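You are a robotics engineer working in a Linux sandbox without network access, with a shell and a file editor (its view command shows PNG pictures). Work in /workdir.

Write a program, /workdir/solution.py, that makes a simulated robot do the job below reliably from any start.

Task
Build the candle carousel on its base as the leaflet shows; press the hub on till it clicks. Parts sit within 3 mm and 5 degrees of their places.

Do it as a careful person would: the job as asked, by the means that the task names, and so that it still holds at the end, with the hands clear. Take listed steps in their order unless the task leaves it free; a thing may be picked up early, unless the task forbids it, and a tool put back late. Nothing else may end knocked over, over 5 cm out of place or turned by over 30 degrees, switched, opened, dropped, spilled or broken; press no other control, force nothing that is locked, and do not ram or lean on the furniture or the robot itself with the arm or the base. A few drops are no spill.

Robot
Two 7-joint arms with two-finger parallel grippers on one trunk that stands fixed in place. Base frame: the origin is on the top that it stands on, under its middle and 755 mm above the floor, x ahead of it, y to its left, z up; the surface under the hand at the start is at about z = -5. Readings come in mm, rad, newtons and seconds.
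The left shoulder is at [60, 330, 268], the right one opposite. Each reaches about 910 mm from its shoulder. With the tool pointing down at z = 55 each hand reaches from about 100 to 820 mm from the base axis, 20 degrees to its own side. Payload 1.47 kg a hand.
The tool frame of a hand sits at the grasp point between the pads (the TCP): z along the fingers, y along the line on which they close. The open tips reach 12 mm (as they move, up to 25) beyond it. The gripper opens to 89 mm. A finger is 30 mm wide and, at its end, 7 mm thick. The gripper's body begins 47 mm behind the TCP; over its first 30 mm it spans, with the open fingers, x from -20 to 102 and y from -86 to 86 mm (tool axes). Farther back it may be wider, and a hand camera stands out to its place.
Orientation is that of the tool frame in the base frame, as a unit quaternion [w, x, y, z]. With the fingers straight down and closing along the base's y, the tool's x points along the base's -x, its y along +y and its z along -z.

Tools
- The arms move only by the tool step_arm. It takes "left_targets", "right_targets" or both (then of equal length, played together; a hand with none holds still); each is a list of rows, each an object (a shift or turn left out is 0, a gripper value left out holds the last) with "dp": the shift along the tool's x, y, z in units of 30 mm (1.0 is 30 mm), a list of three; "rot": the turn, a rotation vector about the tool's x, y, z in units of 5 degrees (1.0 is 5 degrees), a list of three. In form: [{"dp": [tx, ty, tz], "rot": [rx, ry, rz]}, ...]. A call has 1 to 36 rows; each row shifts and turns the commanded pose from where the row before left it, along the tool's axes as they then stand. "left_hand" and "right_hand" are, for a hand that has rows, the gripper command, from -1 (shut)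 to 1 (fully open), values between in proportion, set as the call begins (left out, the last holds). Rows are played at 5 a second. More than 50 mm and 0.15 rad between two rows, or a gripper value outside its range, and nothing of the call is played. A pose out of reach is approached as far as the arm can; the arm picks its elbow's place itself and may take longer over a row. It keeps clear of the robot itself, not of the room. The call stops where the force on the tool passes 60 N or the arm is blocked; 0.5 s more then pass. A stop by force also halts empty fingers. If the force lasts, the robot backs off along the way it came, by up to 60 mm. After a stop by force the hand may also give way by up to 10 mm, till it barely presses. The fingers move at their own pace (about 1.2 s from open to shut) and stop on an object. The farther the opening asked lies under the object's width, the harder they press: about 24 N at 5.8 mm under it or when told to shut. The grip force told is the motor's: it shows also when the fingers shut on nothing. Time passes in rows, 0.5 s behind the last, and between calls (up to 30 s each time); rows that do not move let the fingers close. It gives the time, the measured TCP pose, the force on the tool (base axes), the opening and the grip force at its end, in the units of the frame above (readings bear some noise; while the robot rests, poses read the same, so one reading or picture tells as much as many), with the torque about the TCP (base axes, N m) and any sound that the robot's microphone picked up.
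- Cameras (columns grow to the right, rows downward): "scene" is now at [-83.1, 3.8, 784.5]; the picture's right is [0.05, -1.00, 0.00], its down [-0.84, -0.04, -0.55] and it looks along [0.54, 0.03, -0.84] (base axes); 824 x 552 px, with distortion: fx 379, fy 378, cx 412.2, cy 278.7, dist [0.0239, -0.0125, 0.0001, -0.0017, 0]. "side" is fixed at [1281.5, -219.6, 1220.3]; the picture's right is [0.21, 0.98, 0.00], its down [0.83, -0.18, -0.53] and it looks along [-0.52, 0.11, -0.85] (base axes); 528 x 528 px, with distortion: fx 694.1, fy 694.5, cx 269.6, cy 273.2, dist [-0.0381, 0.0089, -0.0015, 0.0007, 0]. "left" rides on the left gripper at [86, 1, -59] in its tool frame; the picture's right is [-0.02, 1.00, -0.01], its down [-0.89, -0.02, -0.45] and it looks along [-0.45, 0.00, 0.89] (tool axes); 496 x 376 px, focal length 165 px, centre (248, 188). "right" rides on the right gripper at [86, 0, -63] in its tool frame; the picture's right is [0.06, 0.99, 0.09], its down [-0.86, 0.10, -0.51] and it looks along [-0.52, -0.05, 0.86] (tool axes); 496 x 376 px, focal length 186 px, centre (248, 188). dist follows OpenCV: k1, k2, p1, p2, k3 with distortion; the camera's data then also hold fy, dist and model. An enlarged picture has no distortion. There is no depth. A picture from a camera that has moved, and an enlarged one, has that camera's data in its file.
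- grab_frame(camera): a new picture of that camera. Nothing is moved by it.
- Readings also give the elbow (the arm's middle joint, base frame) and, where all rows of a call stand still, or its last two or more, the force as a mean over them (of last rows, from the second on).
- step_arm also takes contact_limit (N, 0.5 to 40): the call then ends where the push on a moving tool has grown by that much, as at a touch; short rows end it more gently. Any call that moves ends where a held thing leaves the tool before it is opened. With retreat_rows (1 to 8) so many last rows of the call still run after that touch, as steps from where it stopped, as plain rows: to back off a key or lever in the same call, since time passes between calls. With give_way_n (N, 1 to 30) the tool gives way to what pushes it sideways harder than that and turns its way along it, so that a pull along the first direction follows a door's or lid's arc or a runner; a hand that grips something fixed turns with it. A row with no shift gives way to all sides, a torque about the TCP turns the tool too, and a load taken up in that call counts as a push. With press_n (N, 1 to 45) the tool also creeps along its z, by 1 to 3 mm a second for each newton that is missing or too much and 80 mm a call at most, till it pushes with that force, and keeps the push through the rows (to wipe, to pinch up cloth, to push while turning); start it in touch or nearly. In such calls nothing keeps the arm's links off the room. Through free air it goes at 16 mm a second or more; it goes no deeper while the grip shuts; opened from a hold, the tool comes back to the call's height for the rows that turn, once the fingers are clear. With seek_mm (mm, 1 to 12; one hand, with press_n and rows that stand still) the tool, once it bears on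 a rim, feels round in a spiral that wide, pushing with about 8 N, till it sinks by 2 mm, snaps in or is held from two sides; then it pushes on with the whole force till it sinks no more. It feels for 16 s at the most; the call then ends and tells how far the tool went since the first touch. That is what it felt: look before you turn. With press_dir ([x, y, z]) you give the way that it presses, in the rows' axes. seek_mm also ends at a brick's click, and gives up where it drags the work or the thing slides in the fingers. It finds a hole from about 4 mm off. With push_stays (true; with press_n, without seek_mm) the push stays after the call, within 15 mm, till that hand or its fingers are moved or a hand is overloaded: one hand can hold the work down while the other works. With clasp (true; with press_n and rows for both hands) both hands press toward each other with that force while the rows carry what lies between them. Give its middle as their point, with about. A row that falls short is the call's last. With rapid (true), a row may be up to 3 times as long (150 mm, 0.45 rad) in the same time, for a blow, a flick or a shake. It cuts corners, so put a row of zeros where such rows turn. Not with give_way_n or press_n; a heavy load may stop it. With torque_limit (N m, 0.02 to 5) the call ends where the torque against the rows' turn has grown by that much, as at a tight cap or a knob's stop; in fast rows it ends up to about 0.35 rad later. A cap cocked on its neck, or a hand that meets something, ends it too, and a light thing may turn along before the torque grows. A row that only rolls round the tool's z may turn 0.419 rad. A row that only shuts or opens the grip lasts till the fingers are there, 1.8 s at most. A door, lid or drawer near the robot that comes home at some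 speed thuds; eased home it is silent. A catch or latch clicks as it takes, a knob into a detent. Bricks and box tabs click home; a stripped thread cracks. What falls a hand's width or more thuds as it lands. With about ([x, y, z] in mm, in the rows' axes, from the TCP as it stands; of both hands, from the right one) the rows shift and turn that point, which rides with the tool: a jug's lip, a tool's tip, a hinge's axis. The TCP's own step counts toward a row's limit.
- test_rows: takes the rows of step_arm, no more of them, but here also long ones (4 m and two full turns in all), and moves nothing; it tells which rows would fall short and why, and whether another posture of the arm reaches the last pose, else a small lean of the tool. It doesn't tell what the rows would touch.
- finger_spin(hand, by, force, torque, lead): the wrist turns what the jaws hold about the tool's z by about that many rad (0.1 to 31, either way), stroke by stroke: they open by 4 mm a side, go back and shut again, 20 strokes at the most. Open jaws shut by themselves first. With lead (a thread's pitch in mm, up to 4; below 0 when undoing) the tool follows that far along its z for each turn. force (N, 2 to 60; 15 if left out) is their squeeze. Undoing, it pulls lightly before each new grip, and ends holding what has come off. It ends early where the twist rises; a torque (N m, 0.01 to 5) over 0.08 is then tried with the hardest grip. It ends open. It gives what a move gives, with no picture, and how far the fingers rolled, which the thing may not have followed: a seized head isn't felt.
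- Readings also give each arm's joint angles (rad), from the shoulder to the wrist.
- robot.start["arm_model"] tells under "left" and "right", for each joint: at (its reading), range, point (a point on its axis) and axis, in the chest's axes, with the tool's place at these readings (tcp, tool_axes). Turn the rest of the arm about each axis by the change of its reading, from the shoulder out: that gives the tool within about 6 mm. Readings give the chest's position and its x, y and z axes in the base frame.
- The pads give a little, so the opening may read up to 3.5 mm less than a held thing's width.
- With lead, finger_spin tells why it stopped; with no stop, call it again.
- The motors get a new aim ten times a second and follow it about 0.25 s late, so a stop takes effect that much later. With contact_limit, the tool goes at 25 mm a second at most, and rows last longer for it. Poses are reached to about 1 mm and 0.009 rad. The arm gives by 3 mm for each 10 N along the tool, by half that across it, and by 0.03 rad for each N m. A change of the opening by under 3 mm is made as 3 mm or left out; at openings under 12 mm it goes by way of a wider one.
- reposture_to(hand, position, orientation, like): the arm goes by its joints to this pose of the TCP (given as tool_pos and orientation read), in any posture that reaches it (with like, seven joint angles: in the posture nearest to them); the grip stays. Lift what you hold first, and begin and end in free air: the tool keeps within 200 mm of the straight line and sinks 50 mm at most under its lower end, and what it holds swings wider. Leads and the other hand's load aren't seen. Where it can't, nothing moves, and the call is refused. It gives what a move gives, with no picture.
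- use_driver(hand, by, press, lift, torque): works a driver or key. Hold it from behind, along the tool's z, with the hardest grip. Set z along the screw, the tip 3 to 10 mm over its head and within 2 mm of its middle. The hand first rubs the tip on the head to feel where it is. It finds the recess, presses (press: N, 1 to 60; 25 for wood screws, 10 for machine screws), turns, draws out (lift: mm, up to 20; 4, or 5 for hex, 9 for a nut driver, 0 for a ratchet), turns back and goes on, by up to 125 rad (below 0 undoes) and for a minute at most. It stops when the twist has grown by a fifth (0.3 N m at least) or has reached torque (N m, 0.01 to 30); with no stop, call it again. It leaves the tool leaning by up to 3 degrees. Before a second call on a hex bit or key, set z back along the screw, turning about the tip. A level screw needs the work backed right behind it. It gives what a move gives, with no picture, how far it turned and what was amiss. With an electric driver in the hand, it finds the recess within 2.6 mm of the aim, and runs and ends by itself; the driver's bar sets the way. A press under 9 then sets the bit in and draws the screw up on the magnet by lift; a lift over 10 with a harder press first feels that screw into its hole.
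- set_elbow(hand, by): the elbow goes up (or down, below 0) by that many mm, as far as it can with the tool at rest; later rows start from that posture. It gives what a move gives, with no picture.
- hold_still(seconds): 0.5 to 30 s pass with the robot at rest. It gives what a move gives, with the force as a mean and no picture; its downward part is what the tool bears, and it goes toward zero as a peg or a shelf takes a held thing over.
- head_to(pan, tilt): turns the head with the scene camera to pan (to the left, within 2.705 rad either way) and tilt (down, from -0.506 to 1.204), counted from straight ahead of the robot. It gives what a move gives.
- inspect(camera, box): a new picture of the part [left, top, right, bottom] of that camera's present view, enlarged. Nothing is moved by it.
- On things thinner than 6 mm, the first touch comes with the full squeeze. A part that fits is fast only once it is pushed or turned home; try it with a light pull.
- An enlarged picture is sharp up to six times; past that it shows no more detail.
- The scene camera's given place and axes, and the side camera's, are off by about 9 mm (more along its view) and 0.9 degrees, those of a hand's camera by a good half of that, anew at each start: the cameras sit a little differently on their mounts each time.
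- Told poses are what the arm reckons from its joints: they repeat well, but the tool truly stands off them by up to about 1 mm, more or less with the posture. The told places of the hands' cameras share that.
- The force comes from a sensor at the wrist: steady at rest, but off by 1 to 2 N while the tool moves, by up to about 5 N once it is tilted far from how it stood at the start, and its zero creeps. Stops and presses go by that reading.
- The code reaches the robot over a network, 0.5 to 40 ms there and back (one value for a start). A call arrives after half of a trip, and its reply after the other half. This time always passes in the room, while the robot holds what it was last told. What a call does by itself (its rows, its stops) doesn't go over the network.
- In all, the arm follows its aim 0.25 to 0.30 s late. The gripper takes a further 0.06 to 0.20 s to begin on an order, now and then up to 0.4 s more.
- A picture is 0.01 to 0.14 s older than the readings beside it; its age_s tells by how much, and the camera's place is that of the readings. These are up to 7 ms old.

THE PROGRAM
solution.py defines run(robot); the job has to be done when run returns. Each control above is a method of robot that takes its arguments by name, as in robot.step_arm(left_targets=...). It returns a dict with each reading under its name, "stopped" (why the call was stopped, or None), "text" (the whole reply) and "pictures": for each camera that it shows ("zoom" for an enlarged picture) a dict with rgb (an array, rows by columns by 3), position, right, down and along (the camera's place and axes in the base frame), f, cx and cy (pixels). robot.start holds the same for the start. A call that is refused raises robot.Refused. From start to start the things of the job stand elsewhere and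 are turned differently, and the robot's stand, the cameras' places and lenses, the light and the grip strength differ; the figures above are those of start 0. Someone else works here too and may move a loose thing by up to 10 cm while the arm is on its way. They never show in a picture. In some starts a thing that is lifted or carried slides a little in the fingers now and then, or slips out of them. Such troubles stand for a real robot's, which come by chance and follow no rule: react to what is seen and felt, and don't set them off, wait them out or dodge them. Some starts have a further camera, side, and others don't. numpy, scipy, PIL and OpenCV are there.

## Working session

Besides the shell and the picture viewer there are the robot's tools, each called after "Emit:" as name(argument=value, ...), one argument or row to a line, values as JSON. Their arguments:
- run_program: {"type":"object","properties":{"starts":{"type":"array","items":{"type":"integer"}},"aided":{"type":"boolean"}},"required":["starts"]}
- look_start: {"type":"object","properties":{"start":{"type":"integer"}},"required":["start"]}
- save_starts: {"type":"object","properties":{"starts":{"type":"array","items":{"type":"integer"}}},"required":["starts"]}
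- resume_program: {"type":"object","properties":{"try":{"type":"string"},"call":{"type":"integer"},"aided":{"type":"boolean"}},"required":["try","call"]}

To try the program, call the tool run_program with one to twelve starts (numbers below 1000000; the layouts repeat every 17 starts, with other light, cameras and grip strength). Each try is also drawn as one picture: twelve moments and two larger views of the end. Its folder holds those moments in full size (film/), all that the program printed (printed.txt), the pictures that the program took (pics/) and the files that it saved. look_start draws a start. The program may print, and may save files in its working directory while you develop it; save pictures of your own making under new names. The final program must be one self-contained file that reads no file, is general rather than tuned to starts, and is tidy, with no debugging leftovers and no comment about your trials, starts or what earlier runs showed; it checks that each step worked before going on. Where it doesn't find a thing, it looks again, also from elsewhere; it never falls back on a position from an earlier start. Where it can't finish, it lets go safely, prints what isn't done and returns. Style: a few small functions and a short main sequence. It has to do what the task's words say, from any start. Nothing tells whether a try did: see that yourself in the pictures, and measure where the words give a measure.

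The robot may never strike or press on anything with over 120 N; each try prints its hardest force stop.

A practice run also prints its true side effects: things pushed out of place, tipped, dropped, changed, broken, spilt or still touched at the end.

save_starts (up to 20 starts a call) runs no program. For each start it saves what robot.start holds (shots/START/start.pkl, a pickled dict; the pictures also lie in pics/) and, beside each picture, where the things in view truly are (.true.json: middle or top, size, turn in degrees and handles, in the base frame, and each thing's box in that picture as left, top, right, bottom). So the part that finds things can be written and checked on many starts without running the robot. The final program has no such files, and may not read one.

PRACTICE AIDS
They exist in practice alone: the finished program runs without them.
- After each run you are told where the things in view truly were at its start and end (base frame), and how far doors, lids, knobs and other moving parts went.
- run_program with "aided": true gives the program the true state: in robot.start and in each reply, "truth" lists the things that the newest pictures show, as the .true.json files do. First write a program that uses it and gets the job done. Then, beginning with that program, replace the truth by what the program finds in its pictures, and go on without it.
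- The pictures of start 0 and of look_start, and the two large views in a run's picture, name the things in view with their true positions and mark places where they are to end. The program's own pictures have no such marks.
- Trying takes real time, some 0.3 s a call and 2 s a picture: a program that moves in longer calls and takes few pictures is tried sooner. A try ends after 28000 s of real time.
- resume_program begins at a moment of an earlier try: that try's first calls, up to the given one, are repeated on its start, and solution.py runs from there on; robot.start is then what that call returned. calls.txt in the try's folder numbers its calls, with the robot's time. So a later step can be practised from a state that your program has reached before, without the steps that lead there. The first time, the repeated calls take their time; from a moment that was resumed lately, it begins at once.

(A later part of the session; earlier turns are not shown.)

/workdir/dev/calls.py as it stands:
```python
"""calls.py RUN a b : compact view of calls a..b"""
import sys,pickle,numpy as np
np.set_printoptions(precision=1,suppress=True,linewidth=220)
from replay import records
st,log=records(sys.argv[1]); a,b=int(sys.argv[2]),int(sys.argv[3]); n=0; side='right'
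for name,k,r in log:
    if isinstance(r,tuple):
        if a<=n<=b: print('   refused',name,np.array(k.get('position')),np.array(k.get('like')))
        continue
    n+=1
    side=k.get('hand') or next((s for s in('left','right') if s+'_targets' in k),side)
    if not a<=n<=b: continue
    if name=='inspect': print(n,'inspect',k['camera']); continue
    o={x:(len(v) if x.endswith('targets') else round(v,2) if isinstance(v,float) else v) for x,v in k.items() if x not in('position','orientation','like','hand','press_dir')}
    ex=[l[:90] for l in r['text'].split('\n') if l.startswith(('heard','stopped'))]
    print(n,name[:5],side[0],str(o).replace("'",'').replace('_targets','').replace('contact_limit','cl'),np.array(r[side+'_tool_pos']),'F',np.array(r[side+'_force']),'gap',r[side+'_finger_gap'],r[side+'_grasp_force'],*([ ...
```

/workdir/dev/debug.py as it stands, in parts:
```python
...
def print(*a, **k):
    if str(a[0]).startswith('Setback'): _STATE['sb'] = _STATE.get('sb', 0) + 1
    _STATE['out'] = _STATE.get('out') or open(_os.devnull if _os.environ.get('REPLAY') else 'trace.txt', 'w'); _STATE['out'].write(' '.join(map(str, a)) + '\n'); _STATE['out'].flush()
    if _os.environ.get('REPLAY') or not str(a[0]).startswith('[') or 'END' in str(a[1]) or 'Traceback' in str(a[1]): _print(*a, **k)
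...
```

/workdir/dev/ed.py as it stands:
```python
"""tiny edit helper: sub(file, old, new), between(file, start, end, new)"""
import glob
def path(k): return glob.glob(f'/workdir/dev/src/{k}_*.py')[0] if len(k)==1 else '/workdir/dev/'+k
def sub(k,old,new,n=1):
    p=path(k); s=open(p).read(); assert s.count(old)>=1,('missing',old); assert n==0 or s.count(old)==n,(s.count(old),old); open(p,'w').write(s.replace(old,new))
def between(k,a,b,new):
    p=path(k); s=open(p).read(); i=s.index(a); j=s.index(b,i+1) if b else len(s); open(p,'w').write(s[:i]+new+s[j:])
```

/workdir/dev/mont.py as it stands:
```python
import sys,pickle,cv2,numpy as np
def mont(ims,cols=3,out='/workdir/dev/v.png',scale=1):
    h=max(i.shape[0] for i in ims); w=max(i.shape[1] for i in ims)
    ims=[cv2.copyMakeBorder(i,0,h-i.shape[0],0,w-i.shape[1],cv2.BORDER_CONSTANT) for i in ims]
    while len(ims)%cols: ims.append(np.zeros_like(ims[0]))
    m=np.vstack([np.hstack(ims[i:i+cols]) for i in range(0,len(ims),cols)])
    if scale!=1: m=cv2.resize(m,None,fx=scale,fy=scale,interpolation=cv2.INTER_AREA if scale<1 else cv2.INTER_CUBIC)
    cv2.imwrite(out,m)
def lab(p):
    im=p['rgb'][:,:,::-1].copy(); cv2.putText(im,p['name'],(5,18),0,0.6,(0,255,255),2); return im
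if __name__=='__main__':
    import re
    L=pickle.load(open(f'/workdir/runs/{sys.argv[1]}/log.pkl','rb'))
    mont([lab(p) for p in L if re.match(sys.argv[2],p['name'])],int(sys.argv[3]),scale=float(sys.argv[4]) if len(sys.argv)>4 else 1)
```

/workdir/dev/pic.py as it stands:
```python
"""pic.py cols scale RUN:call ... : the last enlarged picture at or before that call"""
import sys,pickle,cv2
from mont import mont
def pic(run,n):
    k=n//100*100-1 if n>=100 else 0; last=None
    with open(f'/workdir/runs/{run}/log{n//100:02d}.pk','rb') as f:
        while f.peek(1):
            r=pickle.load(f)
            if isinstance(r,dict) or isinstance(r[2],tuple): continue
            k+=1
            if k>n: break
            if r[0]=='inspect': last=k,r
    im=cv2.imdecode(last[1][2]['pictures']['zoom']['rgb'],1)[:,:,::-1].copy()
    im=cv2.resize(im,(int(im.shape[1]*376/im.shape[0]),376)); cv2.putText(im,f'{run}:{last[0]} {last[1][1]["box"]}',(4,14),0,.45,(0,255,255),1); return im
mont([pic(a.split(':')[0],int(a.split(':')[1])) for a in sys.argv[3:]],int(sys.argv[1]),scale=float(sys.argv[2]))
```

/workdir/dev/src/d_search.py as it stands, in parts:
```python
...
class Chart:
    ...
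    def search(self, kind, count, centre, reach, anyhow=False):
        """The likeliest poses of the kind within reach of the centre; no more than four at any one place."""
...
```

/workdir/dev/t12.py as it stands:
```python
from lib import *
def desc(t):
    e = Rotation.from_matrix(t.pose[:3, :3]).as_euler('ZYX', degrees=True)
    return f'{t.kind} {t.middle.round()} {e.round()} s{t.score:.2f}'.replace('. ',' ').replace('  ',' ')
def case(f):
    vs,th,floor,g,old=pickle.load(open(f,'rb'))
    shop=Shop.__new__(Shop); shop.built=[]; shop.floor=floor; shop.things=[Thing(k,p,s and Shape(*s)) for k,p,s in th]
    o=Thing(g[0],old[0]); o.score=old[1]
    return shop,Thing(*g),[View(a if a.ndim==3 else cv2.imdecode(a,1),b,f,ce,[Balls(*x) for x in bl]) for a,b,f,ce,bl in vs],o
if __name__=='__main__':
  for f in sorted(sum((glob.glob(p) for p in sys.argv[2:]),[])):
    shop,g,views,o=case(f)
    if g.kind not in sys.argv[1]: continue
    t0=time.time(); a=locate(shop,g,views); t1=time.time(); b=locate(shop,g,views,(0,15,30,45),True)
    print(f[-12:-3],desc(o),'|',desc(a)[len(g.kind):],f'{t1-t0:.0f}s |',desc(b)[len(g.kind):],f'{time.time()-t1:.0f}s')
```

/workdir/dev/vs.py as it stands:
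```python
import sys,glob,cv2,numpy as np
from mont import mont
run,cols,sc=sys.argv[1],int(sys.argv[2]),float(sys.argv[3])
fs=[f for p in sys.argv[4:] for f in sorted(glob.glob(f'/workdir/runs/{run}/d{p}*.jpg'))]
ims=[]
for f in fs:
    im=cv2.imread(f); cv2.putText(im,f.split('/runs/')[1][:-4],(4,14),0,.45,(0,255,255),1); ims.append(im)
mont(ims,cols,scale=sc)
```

```bash
cd /workdir/dev; sed -n '/study tealight/,/study post/p' ../runs/043_start66/trace.txt | cut -c1-180; tail -8 ../runs/043_start66/trace.txt | cut -c1-180; ls ../runs/043_start66/*tealight*; python calls.py 043_start66 900 939 q | grep inspect
```

```text
[226] study tealight [388.6  99.9  21.4] ypr[146.6   1.8   0. ] s0.68 -> tealight [388.4  99.9  21.3] ypr[68.4  1.3  0. ] s0.75 1.7s
[226] plan 5.6 left at[ 0.   0.  17.5] spin/roll/pitch[-0.  0. -0.] early2.0 lean1 0.4s
[233] held tealight [388.4 100.3  21.4] ypr[68.3  1.5  0.2] s0.75 gap 37.1 off [0.3 0.4 0. ] q [0.53 0.12 0.07 2.5  0.05 0.52 1.75]
[237]   in hand s0.86 [0.89] contact moved [-0.61 -0.46  0.19] rot [-0.3  0.2 -0.1] lean 2 q [ 0.52 -0.03  0.07  2.46  0.05  0.71  1.75]
[246]   in hand s0.75 [0.82, 0.69] contact moved [ 0.8  -0.24  0.08] rot [-0.1  0.6  0.4] lean 1 q [ 0.51  0.6   0.02  1.6  -0.01  0.95  1.43]
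[249]     down 4 stop [0.12 0.41 9.32] F [-0.6  0.5  0.5]
[250]     down 8 free [ 0.22 -0.09  1.32] F [-3.3  2.3  6. ]
[253]   in hand s0.84 [0.9, 0.77] contact moved [-0.44  0.32  0.01] rot [-0.8 -1.2  0.4] lean 1 q [0.5  0.64 0.02 1.62 0.   0.89 1.43]
[259] confirm tealight True [0.87, 0.67]
[270] study tealight [281.8 175.3  23.2] ypr[-84.9   0.5  -0. ] s0.69 -> tealight [279.4 178.   21.3] ypr[-21.4   0.6   0. ] s0.79 1.7s
[270] plan 6.5 right at[ 0.   0.  17.5] spin/roll/pitch[-0.  0. -0.] early2.0 lean1 0.2s
Setback: the fingers did not get the tealight.
[294]   anyhow tealight [302.3 250.2  21.4] ypr[-17.9  58.5 180. ] s0.59
[294] study tealight [279.4 177.7  22.1] ypr[-21.3  -0.3  -1.4] s0.79 -> tealight [302.3 250.2  21.4] ypr[-17.9  58.5 180. ] s0.59 5.7s
[294] plan none {'right': 4, 'left': 3}
[294] detour 33.0 right [0. 0. 8.] lean2 1.2s
[305] held tealight [302.6 249.1  21.2] ypr[-17.7  58.8 179.9] s0.59 gap 37.4 off [ 0.3 -0.9  0.1] q [ 1.17  0.75  0.01  1.51 -0.04  0.88  1.5 ]
[309]   in hand s0.52 [0.66] contact moved [ 0.51 -0.12 -0.85] rot [-0.1  6.  -0.8] lean 1 q [ 1.16  0.66  0.01  1.48 -0.04  1.    1.5 ]
[314]   in hand s0.59 [0.67] contact moved [-0.04  0.02 -0.05] rot [0.1 0.3 0. ] lean 36 q [ 1.06  0.37  0.03  1.98 -0.72  1.07 -0.89]
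[347] study tealight [408.4  28.6  23.4] ypr[-176.3    0.8    0. ] s0.70 -> tealight [411.4  29.4  21.3] ypr[29.1  1.3  0. ] s0.78 1.7s
[347] plan 5.4 left at[ 0.   0.  17.5] spin/roll/pitch[-0.  0. -0.] early2.0 lean1 0.2s
[356] held tealight [411.7  29.4  21.6] ypr[29.3  0.8  1.6] s0.78 gap 37.4 off [ 1.4 -0.6 -0.3] q [ 0.69  0.3   0.01  2.23 -0.01  0.65 -0.09]
[360]   in hand s0.89 [0.91] contact moved [-0.91 -0.39  0.66] rot [ 0.4  0.3 -0.1] lean 2 q [ 0.68  0.18  0.02  2.19 -0.01  0.81 -0.09]
[369]   in hand s0.83 [0.85, 0.74] contact moved [ 0.12 -0.24 -0.56] rot [ 1.2  1.2 -0.2] lean 1 q [ 0.77  0.59  0.02  1.63 -0.02  0.93 -1.45]
[372]     down 4 stop [-0.43 -0.04  9.47] F [-0.6  0.2  1. ]
[373]     down 8 stop [1.67 0.56 2.37] F [1.6 0.  1.3]
[376]   in hand s0.49 [0.41, 0.47] contact moved [ 4.24 -0.08  4.65] rot [ -1.2 -12.3  -1.3] lean 2 q [ 0.78  0.65  0.01  1.6  -0.04  0.92 -1.42]
[376]   misfit tealight 2.75 [ 0.5 -0.6 -2.9] tilt 12.4
[388]   carousel moved [-1.18  1.07 -0.2 ] -0.80 rotor 179.7->179.7
[388]   in hand s0.42 [0.43, 0.45] contact moved [0.   0.11 0.15] rot [-0.4 -0.4 -0.2] lean 10 q [ 0.84  0.69 -0.01  1.44 -0.15  1.13  2.31]
[391]     down 4 stop [-0.12  0.78 -0.59] F [-0.1 -0.1  1.4]
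[394]   in hand s0.57 [0.47, 0.48] contact moved [ 0.42 -0.07 -0.58] rot [ 0.   0.1 -0.4] lean 11 q [ 0.85  0.72 -0.02  1.46 -0.16  1.08  2.31]
[400]   misfit tealight 0.91 [ 0.2 -0.3  2.2] tilt 2.8
[400] confirm tealight True [0.4, 0.11]
[415] study post [268.9  43.   73.3] ypr[165.7   0.4   0. ] s0.91 -> post [268.8  43.8  73. ] ypr[71.1  0.2 -0. ] s0.86 2.6s
[925]   carousel moved [-0.07 -0.1  -0.08] -0.06 rotor 180.0->-179.6
[925] turned rotor 7 -> -179.6
[938]   misfit snowman 0.75 [1.4 1.3 0.1] tilt 1.0
[938]   misfit fir 0.63 [-0.7 -1.1  1. ] tilt 0.3
[938]   misfit tealight 0.81 [-0.  -0.9  0.1] tilt 3.6
[938]   misfit tealight 0.73 [ 0.3 -0.7  1.6] tilt 2.7
The carousel is built.
[939] END setbacks 1 real 1818s cpu 306s sim 1343.3
../runs/043_start66/d0226_study_tealight.jpg
../runs/043_start66/d0237_hover_tealight.jpg
../runs/043_start66/d0246_hover_tealight.jpg
../runs/043_start66/d0253_hover_tealight.jpg
../runs/043_start66/d0259_confirm_tealight.jpg
../runs/043_start66/d0270_study_tealight.jpg
../runs/043_start66/d0294_study_tealight.jpg
../runs/043_start66/d0309_hover_tealight.jpg
../runs/043_start66/d0314_hover_tealight.jpg
../runs/043_start66/d0347_study_tealight.jpg
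../runs/043_start66/d0360_hover_tealight.jpg
../runs/043_start66/d0369_hover_tealight.jpg
../runs/043_start66/d0376_hover_tealight.jpg
../runs/043_start66/d0388_hover_tealight.jpg
../runs/043_start66/d0394_hover_tealight.jpg
../runs/043_start66/d0400_confirm_tealight.jpg
900 inspect scene
905 inspect right
906 inspect scene
911 inspect right
912 inspect scene
916 inspect right
925 inspect right
929 inspect right
935 inspect right
938 inspect right
```

```bash
cd /workdir/dev; python pic.py 3 1 043_start66:929 043_start66:935 043_start66:938; cp v.png v2.png; python vs.py 043_start66 2 0.8 '0369_*' '0376_*' '0388_*' '0394_*' '0400_*' '0294_*'
```

```text
(no output)
```

View /workdir/dev/v.png

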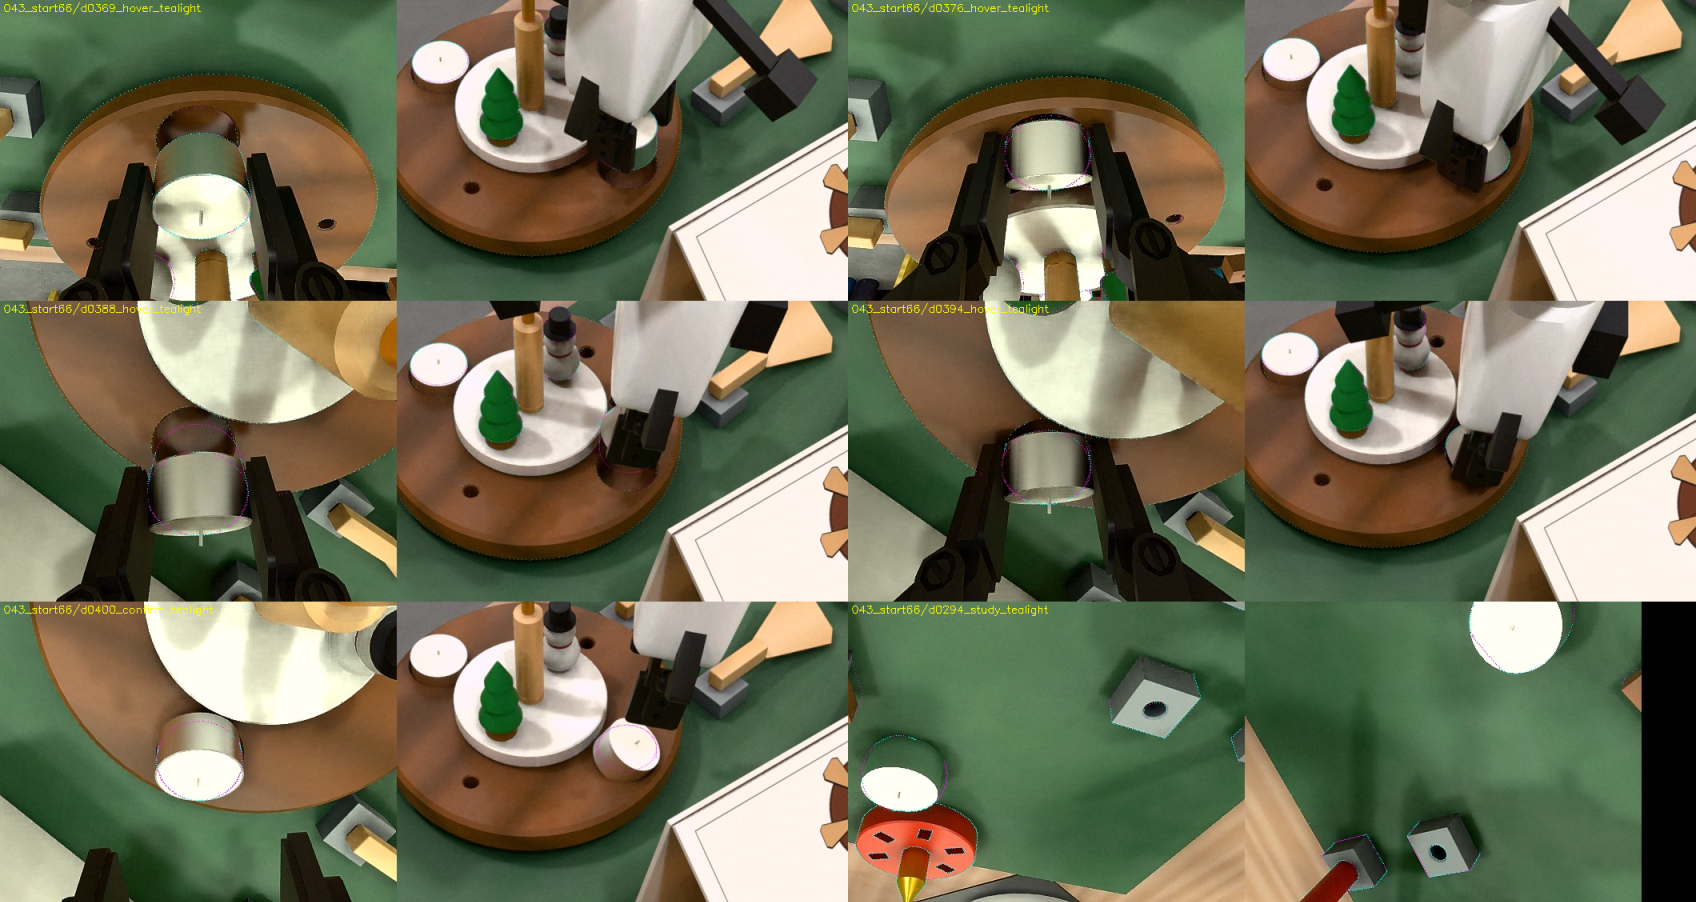

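View /workdir/dev/v2.png

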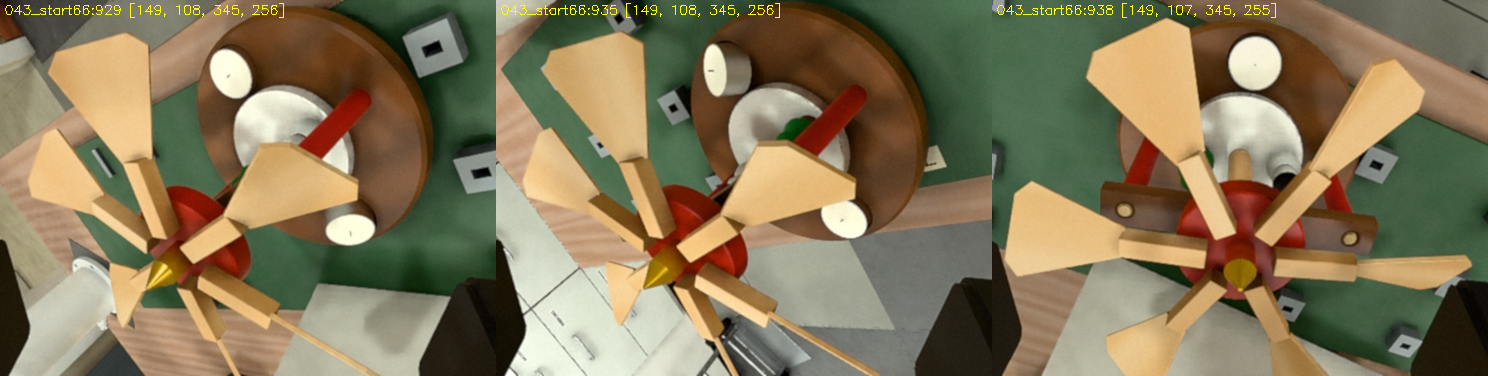

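```bash
cd /workdir/dev; cat > t55.py <<'E'
import re,glob,sys,numpy as np,collections
np.set_printoptions(precision=2,suppress=True,linewidth=220)
C=collections.defaultdict(list); D=collections.defaultdict(list); H=collections.defaultdict(list)
for f in sorted(sum((glob.glob(f'/workdir/runs/{p}/trace.txt') for p in sys.argv[1:]),[])):
    run=f.split('/')[-2]; kind=None; L=open(f).read().split('\n')
    for i,l in enumerate(L):
        if m:=re.search(r'held (\w+) \[',l): kind=m[1]
        if m:=re.search(r'confirm (\w+) True \[(.*)\]',l): C[m[1]].append((*eval(m[2]),run,l[:6]))
        if m:=re.search(r'in hand s([\d.]+).*rot \[(.*?)\]',l): H[kind].append((float(m[1]),np.linalg.norm(np.array(m[2].split(),float)),run,l[:6]))
        if (m:=re.search(r'down 4 (\w+) \[(.*?)\]',l)) and 'down' not in L[i-1]:
            m2=re.search(r'down 8 (\w+) \[(.*?)\]',L[i+1]); D[kind].append((float(m[2].split()[2]),float(m2[2].split()[2]) if m2 else np.nan,run,l[:6]))
for k in C:
    A=np.array([c[:2] for c in C[k]]); B=np.array([c[:2] for c in D[k]]); E=np.array([c[:2] for c in H[k]])
    print(k,len(A),'confirm',*np.percentile(A,[0,2,10,50],axis=0).T,'| rim first',round((~np.isnan(B[:,1])).mean(),2),'twice',round((B[:,1]>7).mean(),2),'| in hand',np.percentile(E[:,0],[0,1,5,50]),'rot>8',(E[:,1]>8).sum())
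    print('    ',sorted(C[k],key=lambda c:c[0])[:3])
E
python t55.py '03[3-9]*' '04*'
```

```text
turntable 70 confirm [0.74 0.79 0.8  0.85] [0.66 0.68 0.82 0.86] | rim first 0.2 twice 0.05 | in hand [0.72 0.74 0.76 0.84] rot>8 0
     [(0.74, 0.87, '039_start311', '[114] '), (0.79, 0.88, '038_start210', '[127] '), (0.79, 0.86, '038_start319', '[113] ')]
snowman 69 confirm [0.08 0.45 0.55 0.66] [0.   0.44 0.5  0.64] | rim first 0.1 twice 0.0 | in hand [0.3  0.32 0.4  0.62] rot>8 4
     [(0.08, 0.67, '037_start310', '[165] '), (0.45, 0.48, '034_start213', '[159] '), (0.45, 0.57, '034_start220', '[171] ')]
fir 69 confirm [0.4  0.45 0.54 0.68] [0.36 0.59 0.65 0.76] | rim first 0.1 twice 0.03 | in hand [0.14 0.35 0.53 0.69] rot>8 0
     [(0.4, 0.36, '039_start101', '[215] '), (0.43, 0.6, '034_start212', '[201] '), (0.49, 0.75, '033_start208', '[233] ')]
tealight 136 confirm [0.4  0.6  0.73 0.81] [0.   0.   0.23 0.77] | rim first 0.23 twice 0.06 | in hand [0.42 0.58 0.69 0.82] rot>8 11
     [(0.4, 0.11, '043_start66', '[400] '), (0.46, 0.0, '034_start229', '[333] '), (0.58, 0.04, '034_start215', '[297] ')]
post 134 confirm [0.71 0.72 0.77 0.83] [0.49 0.65 0.73 0.81] | rim first 0.19 twice 0.06 | in hand [0.5  0.62 0.66 0.81] rot>8 0
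     [(0.71, 0.83, '037_start309', '[433] '), (0.71, 0.73, '038_start218', '[377] '), (0.72, 0.72, '034_start213', '[390] ')]
beam 67 confirm [0.47 0.58 0.65 0.73] [0.49 0.53 0.61 0.74] | rim first 0.01 twice 0.0 | in hand [0.71 0.72 0.75 0.83] rot>8 0
     [(0.47, 0.74, '040_start322', '[455] '), (0.58, 0.78, '033_start206', '[395] '), (0.59, 0.7, '040_start101', '[423] ')]
hub 67 confirm [0.78 0.82 0.85 0.89] [0.85 0.85 0.88 0.89] | rim first 0.01 twice 0.0 | in hand [0.52 0.62 0.7  0.81] rot>8 0
     [(0.78, 0.88, '033_start210', '[531] '), (0.81, 0.89, '033_start212', '[460] '), (0.84, 0.89, '037_start314', '[464] ')]
vane 382 confirm [0.28 0.46 0.57 0.71] [0.27 0.47 0.56 0.68] | rim first 0.33 twice 0.15 | in hand [0.19 0.47 0.62 0.81] rot>8 38
     [(0.28, 0.6, '039_start102', '[615] '), (0.36, 0.73, '037_start308', '[767] '), (0.42, 0.82, '040_start318', '[597] ')]
```

```bash
cd /workdir/dev; cat t44.py t47.py; ls inhand | wc -l; ls inhand | head -3; du -sh inhand
```

```text
"""save the in-hand cases of a run"""
import sys,pickle,cv2
from replay import replay
run=sys.argv[1]
def hook(G):
    f=G['find_in_hand']
    def g(shop,arm,views,*a):
        st=(G['_views'](views),[t for t,o in zip(G['_things'](shop),shop.things) if o is not arm.load],arm.load.kind,arm.load.pose,arm.pose,tuple(arm.grip),arm.gap)
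        r=f(shop,arm,views,*a); pickle.dump((*st,arm.load.pose,r),open(f'/workdir/dev/inhand/{run}_{G["_N"][0]:04d}.pk','wb')); return r
    G['find_in_hand']=g
replay(run,int(sys.argv[2]),hook=hook,quiet=True)
from t45 import *
import collections
plain={k:Shape(*(('any '+c,p) for c,p in s.pieces)) for k,s in SHAPES.items()}
S=collections.defaultdict(list)
for f in sorted(glob.glob('inhand/*.pk')):
    shop,arm,views,after,score=icase(f); part=arm.load; R=[]
    if part.kind in ('vane', 'beam') and not held_askew(arm): part.pose = arm.pose @ inv(squared(arm.hold, arm.grip.point))
    frame=pose_of(place_points(part.pose,arm.grip.point),arm.pose[:3,:3])
    tight, wide = leeway((0.8, 0.3, 1.2), (1, 5, 2)), leeway((5, 0.5, 6), (6, 15, 4))
    for s,e,r in (0,tight,4),(0,wide,12),(12,wide,12):
        m=part.copy(shift(z=-s)@part.pose); fit([m],views,e,r,shop.besides(part),frame)
        R.append((agreement(m,views,shop.besides(part),.4),agreement(Thing(m.kind,m.pose,plain[m.kind]),views,shop.besides(part),.4),place_points(m.pose,m.shape.skin)))
    a=max(range(3),key=lambda i:R[i][0]+.04*(i==0)); b=max(range(3),key=lambda i:R[i][1]+.04*(i==0))
    d=[norm(r[2]-R[0][2],axis=1).max() for r in R]; S[part.kind].append((R[a][0],R[b][1]))
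    if max(d[a],d[b])>1.2: print(f[7:-3].replace('_start',' '),part.kind,len(views),'col',a,np.round([r[0] for r in R],2),'plain',b,np.round([r[1] for r in R],2),'d',np.round(d[1:],1))
for k,v in S.items(): print(k,len(v),np.percentile(v,[2,10,50],axis=0).T.round(2).tolist())
388
034_start224_0096.pk
034_start224_0105.pk
034_start224_0111.pk
235M	inhand
```

```bash
cd /workdir/dev; cat t45.py | head -12; ls inhand | cut -d_ -f1,2 | uniq -c; export OMP_NUM_THREADS=1 OPENBLAS_NUM_THREADS=1
python - <<'E'
from ed import *
sub('t44.py',"    G['find_in_hand']=g\n","""    G['find_in_hand']=g
    cf=G['confirm']
    def confirm(shop,part,views):
        st=(G['_views'](views),[t for t,o in zip(G['_things'](shop),shop.things) if o is not part],shop.floor,(part.kind,part.pose),(part.pose,0))
        pickle.dump(st,open(f'/workdir/dev/seated/{run}_{G["_N"][0]:04d}_{shop.built.index(part):02d}.pk','wb')); return cf(shop,part,views)
    G['confirm']=confirm
""")
E
mkdir -p seated; (python t44.py 043_start66 9999; python t44.py 043_start202 420) > /dev/null & (python t44.py 042_start337 9999;  python t44.py 037_start310 9999) > /dev/null; wait; ls seated | wc -l
```

```text
from t12 import *
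def icase(f):
    vs,th,kind,pose,ap,grip,gap,after,score=pickle.load(open(f,'rb'))
    shop=Shop.__new__(Shop); shop.things=[Thing(k,p,s and Shape(*s)) for k,p,s in th]
    class A: pass
    arm=A(); arm.load=Thing(kind,pose); arm.pose=ap; arm.hold=inv(pose)@ap; arm.grip=Grip(*grip); arm.gap=gap; shop.things.append(arm.load)
    return shop,arm,[View(cv2.imdecode(a,1),b,f,ce,[Balls(*x) for x in bl]) for a,b,f,ce,bl in vs],after,score
def zoom(v,t,others,S=4,R=80):
    c=v.project(t.middle).astype(int) if not hasattr(v,'c') else v.c; v.c=c
    im=cv2.resize(cv2.getRectSubPix((255*(v.rgb[:,:,::-1]/255.)**.55).astype(np.uint8),(2*R+1,2*R+1),tuple(map(float,c))),None,fx=S,fy=S,interpolation=cv2.INTER_CUBIC)
    m=Match(t,v,.4,others)
    for u,s in zip(v.project(m.points),m.sure()): cv2.circle(im,((u-c+R+.5)*S).astype(int).tolist(),1,(255,255,0) if s>.3 else (255,0,255),-1)
     50 034_start224
     10 037_start306
      5 037_start308
     49 037_start309
     46 037_start310
     45 038_start208
     49 038_start210
     66 038_start218
     60 038_start224
      8 038_start319
109
```

```bash
cd /workdir && wc -l dev/src/*.py
```

```text
   221 dev/src/a_geometry.py
    86 dev/src/b_parts.py
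   237 dev/src/c_vision.py
   138 dev/src/d_search.py
   190 dev/src/e_arm.py
   157 dev/src/f_shop.py
   355 dev/src/g_find.py
   227 dev/src/h_plan.py
   476 dev/src/i_skills.py
  2087 total
```

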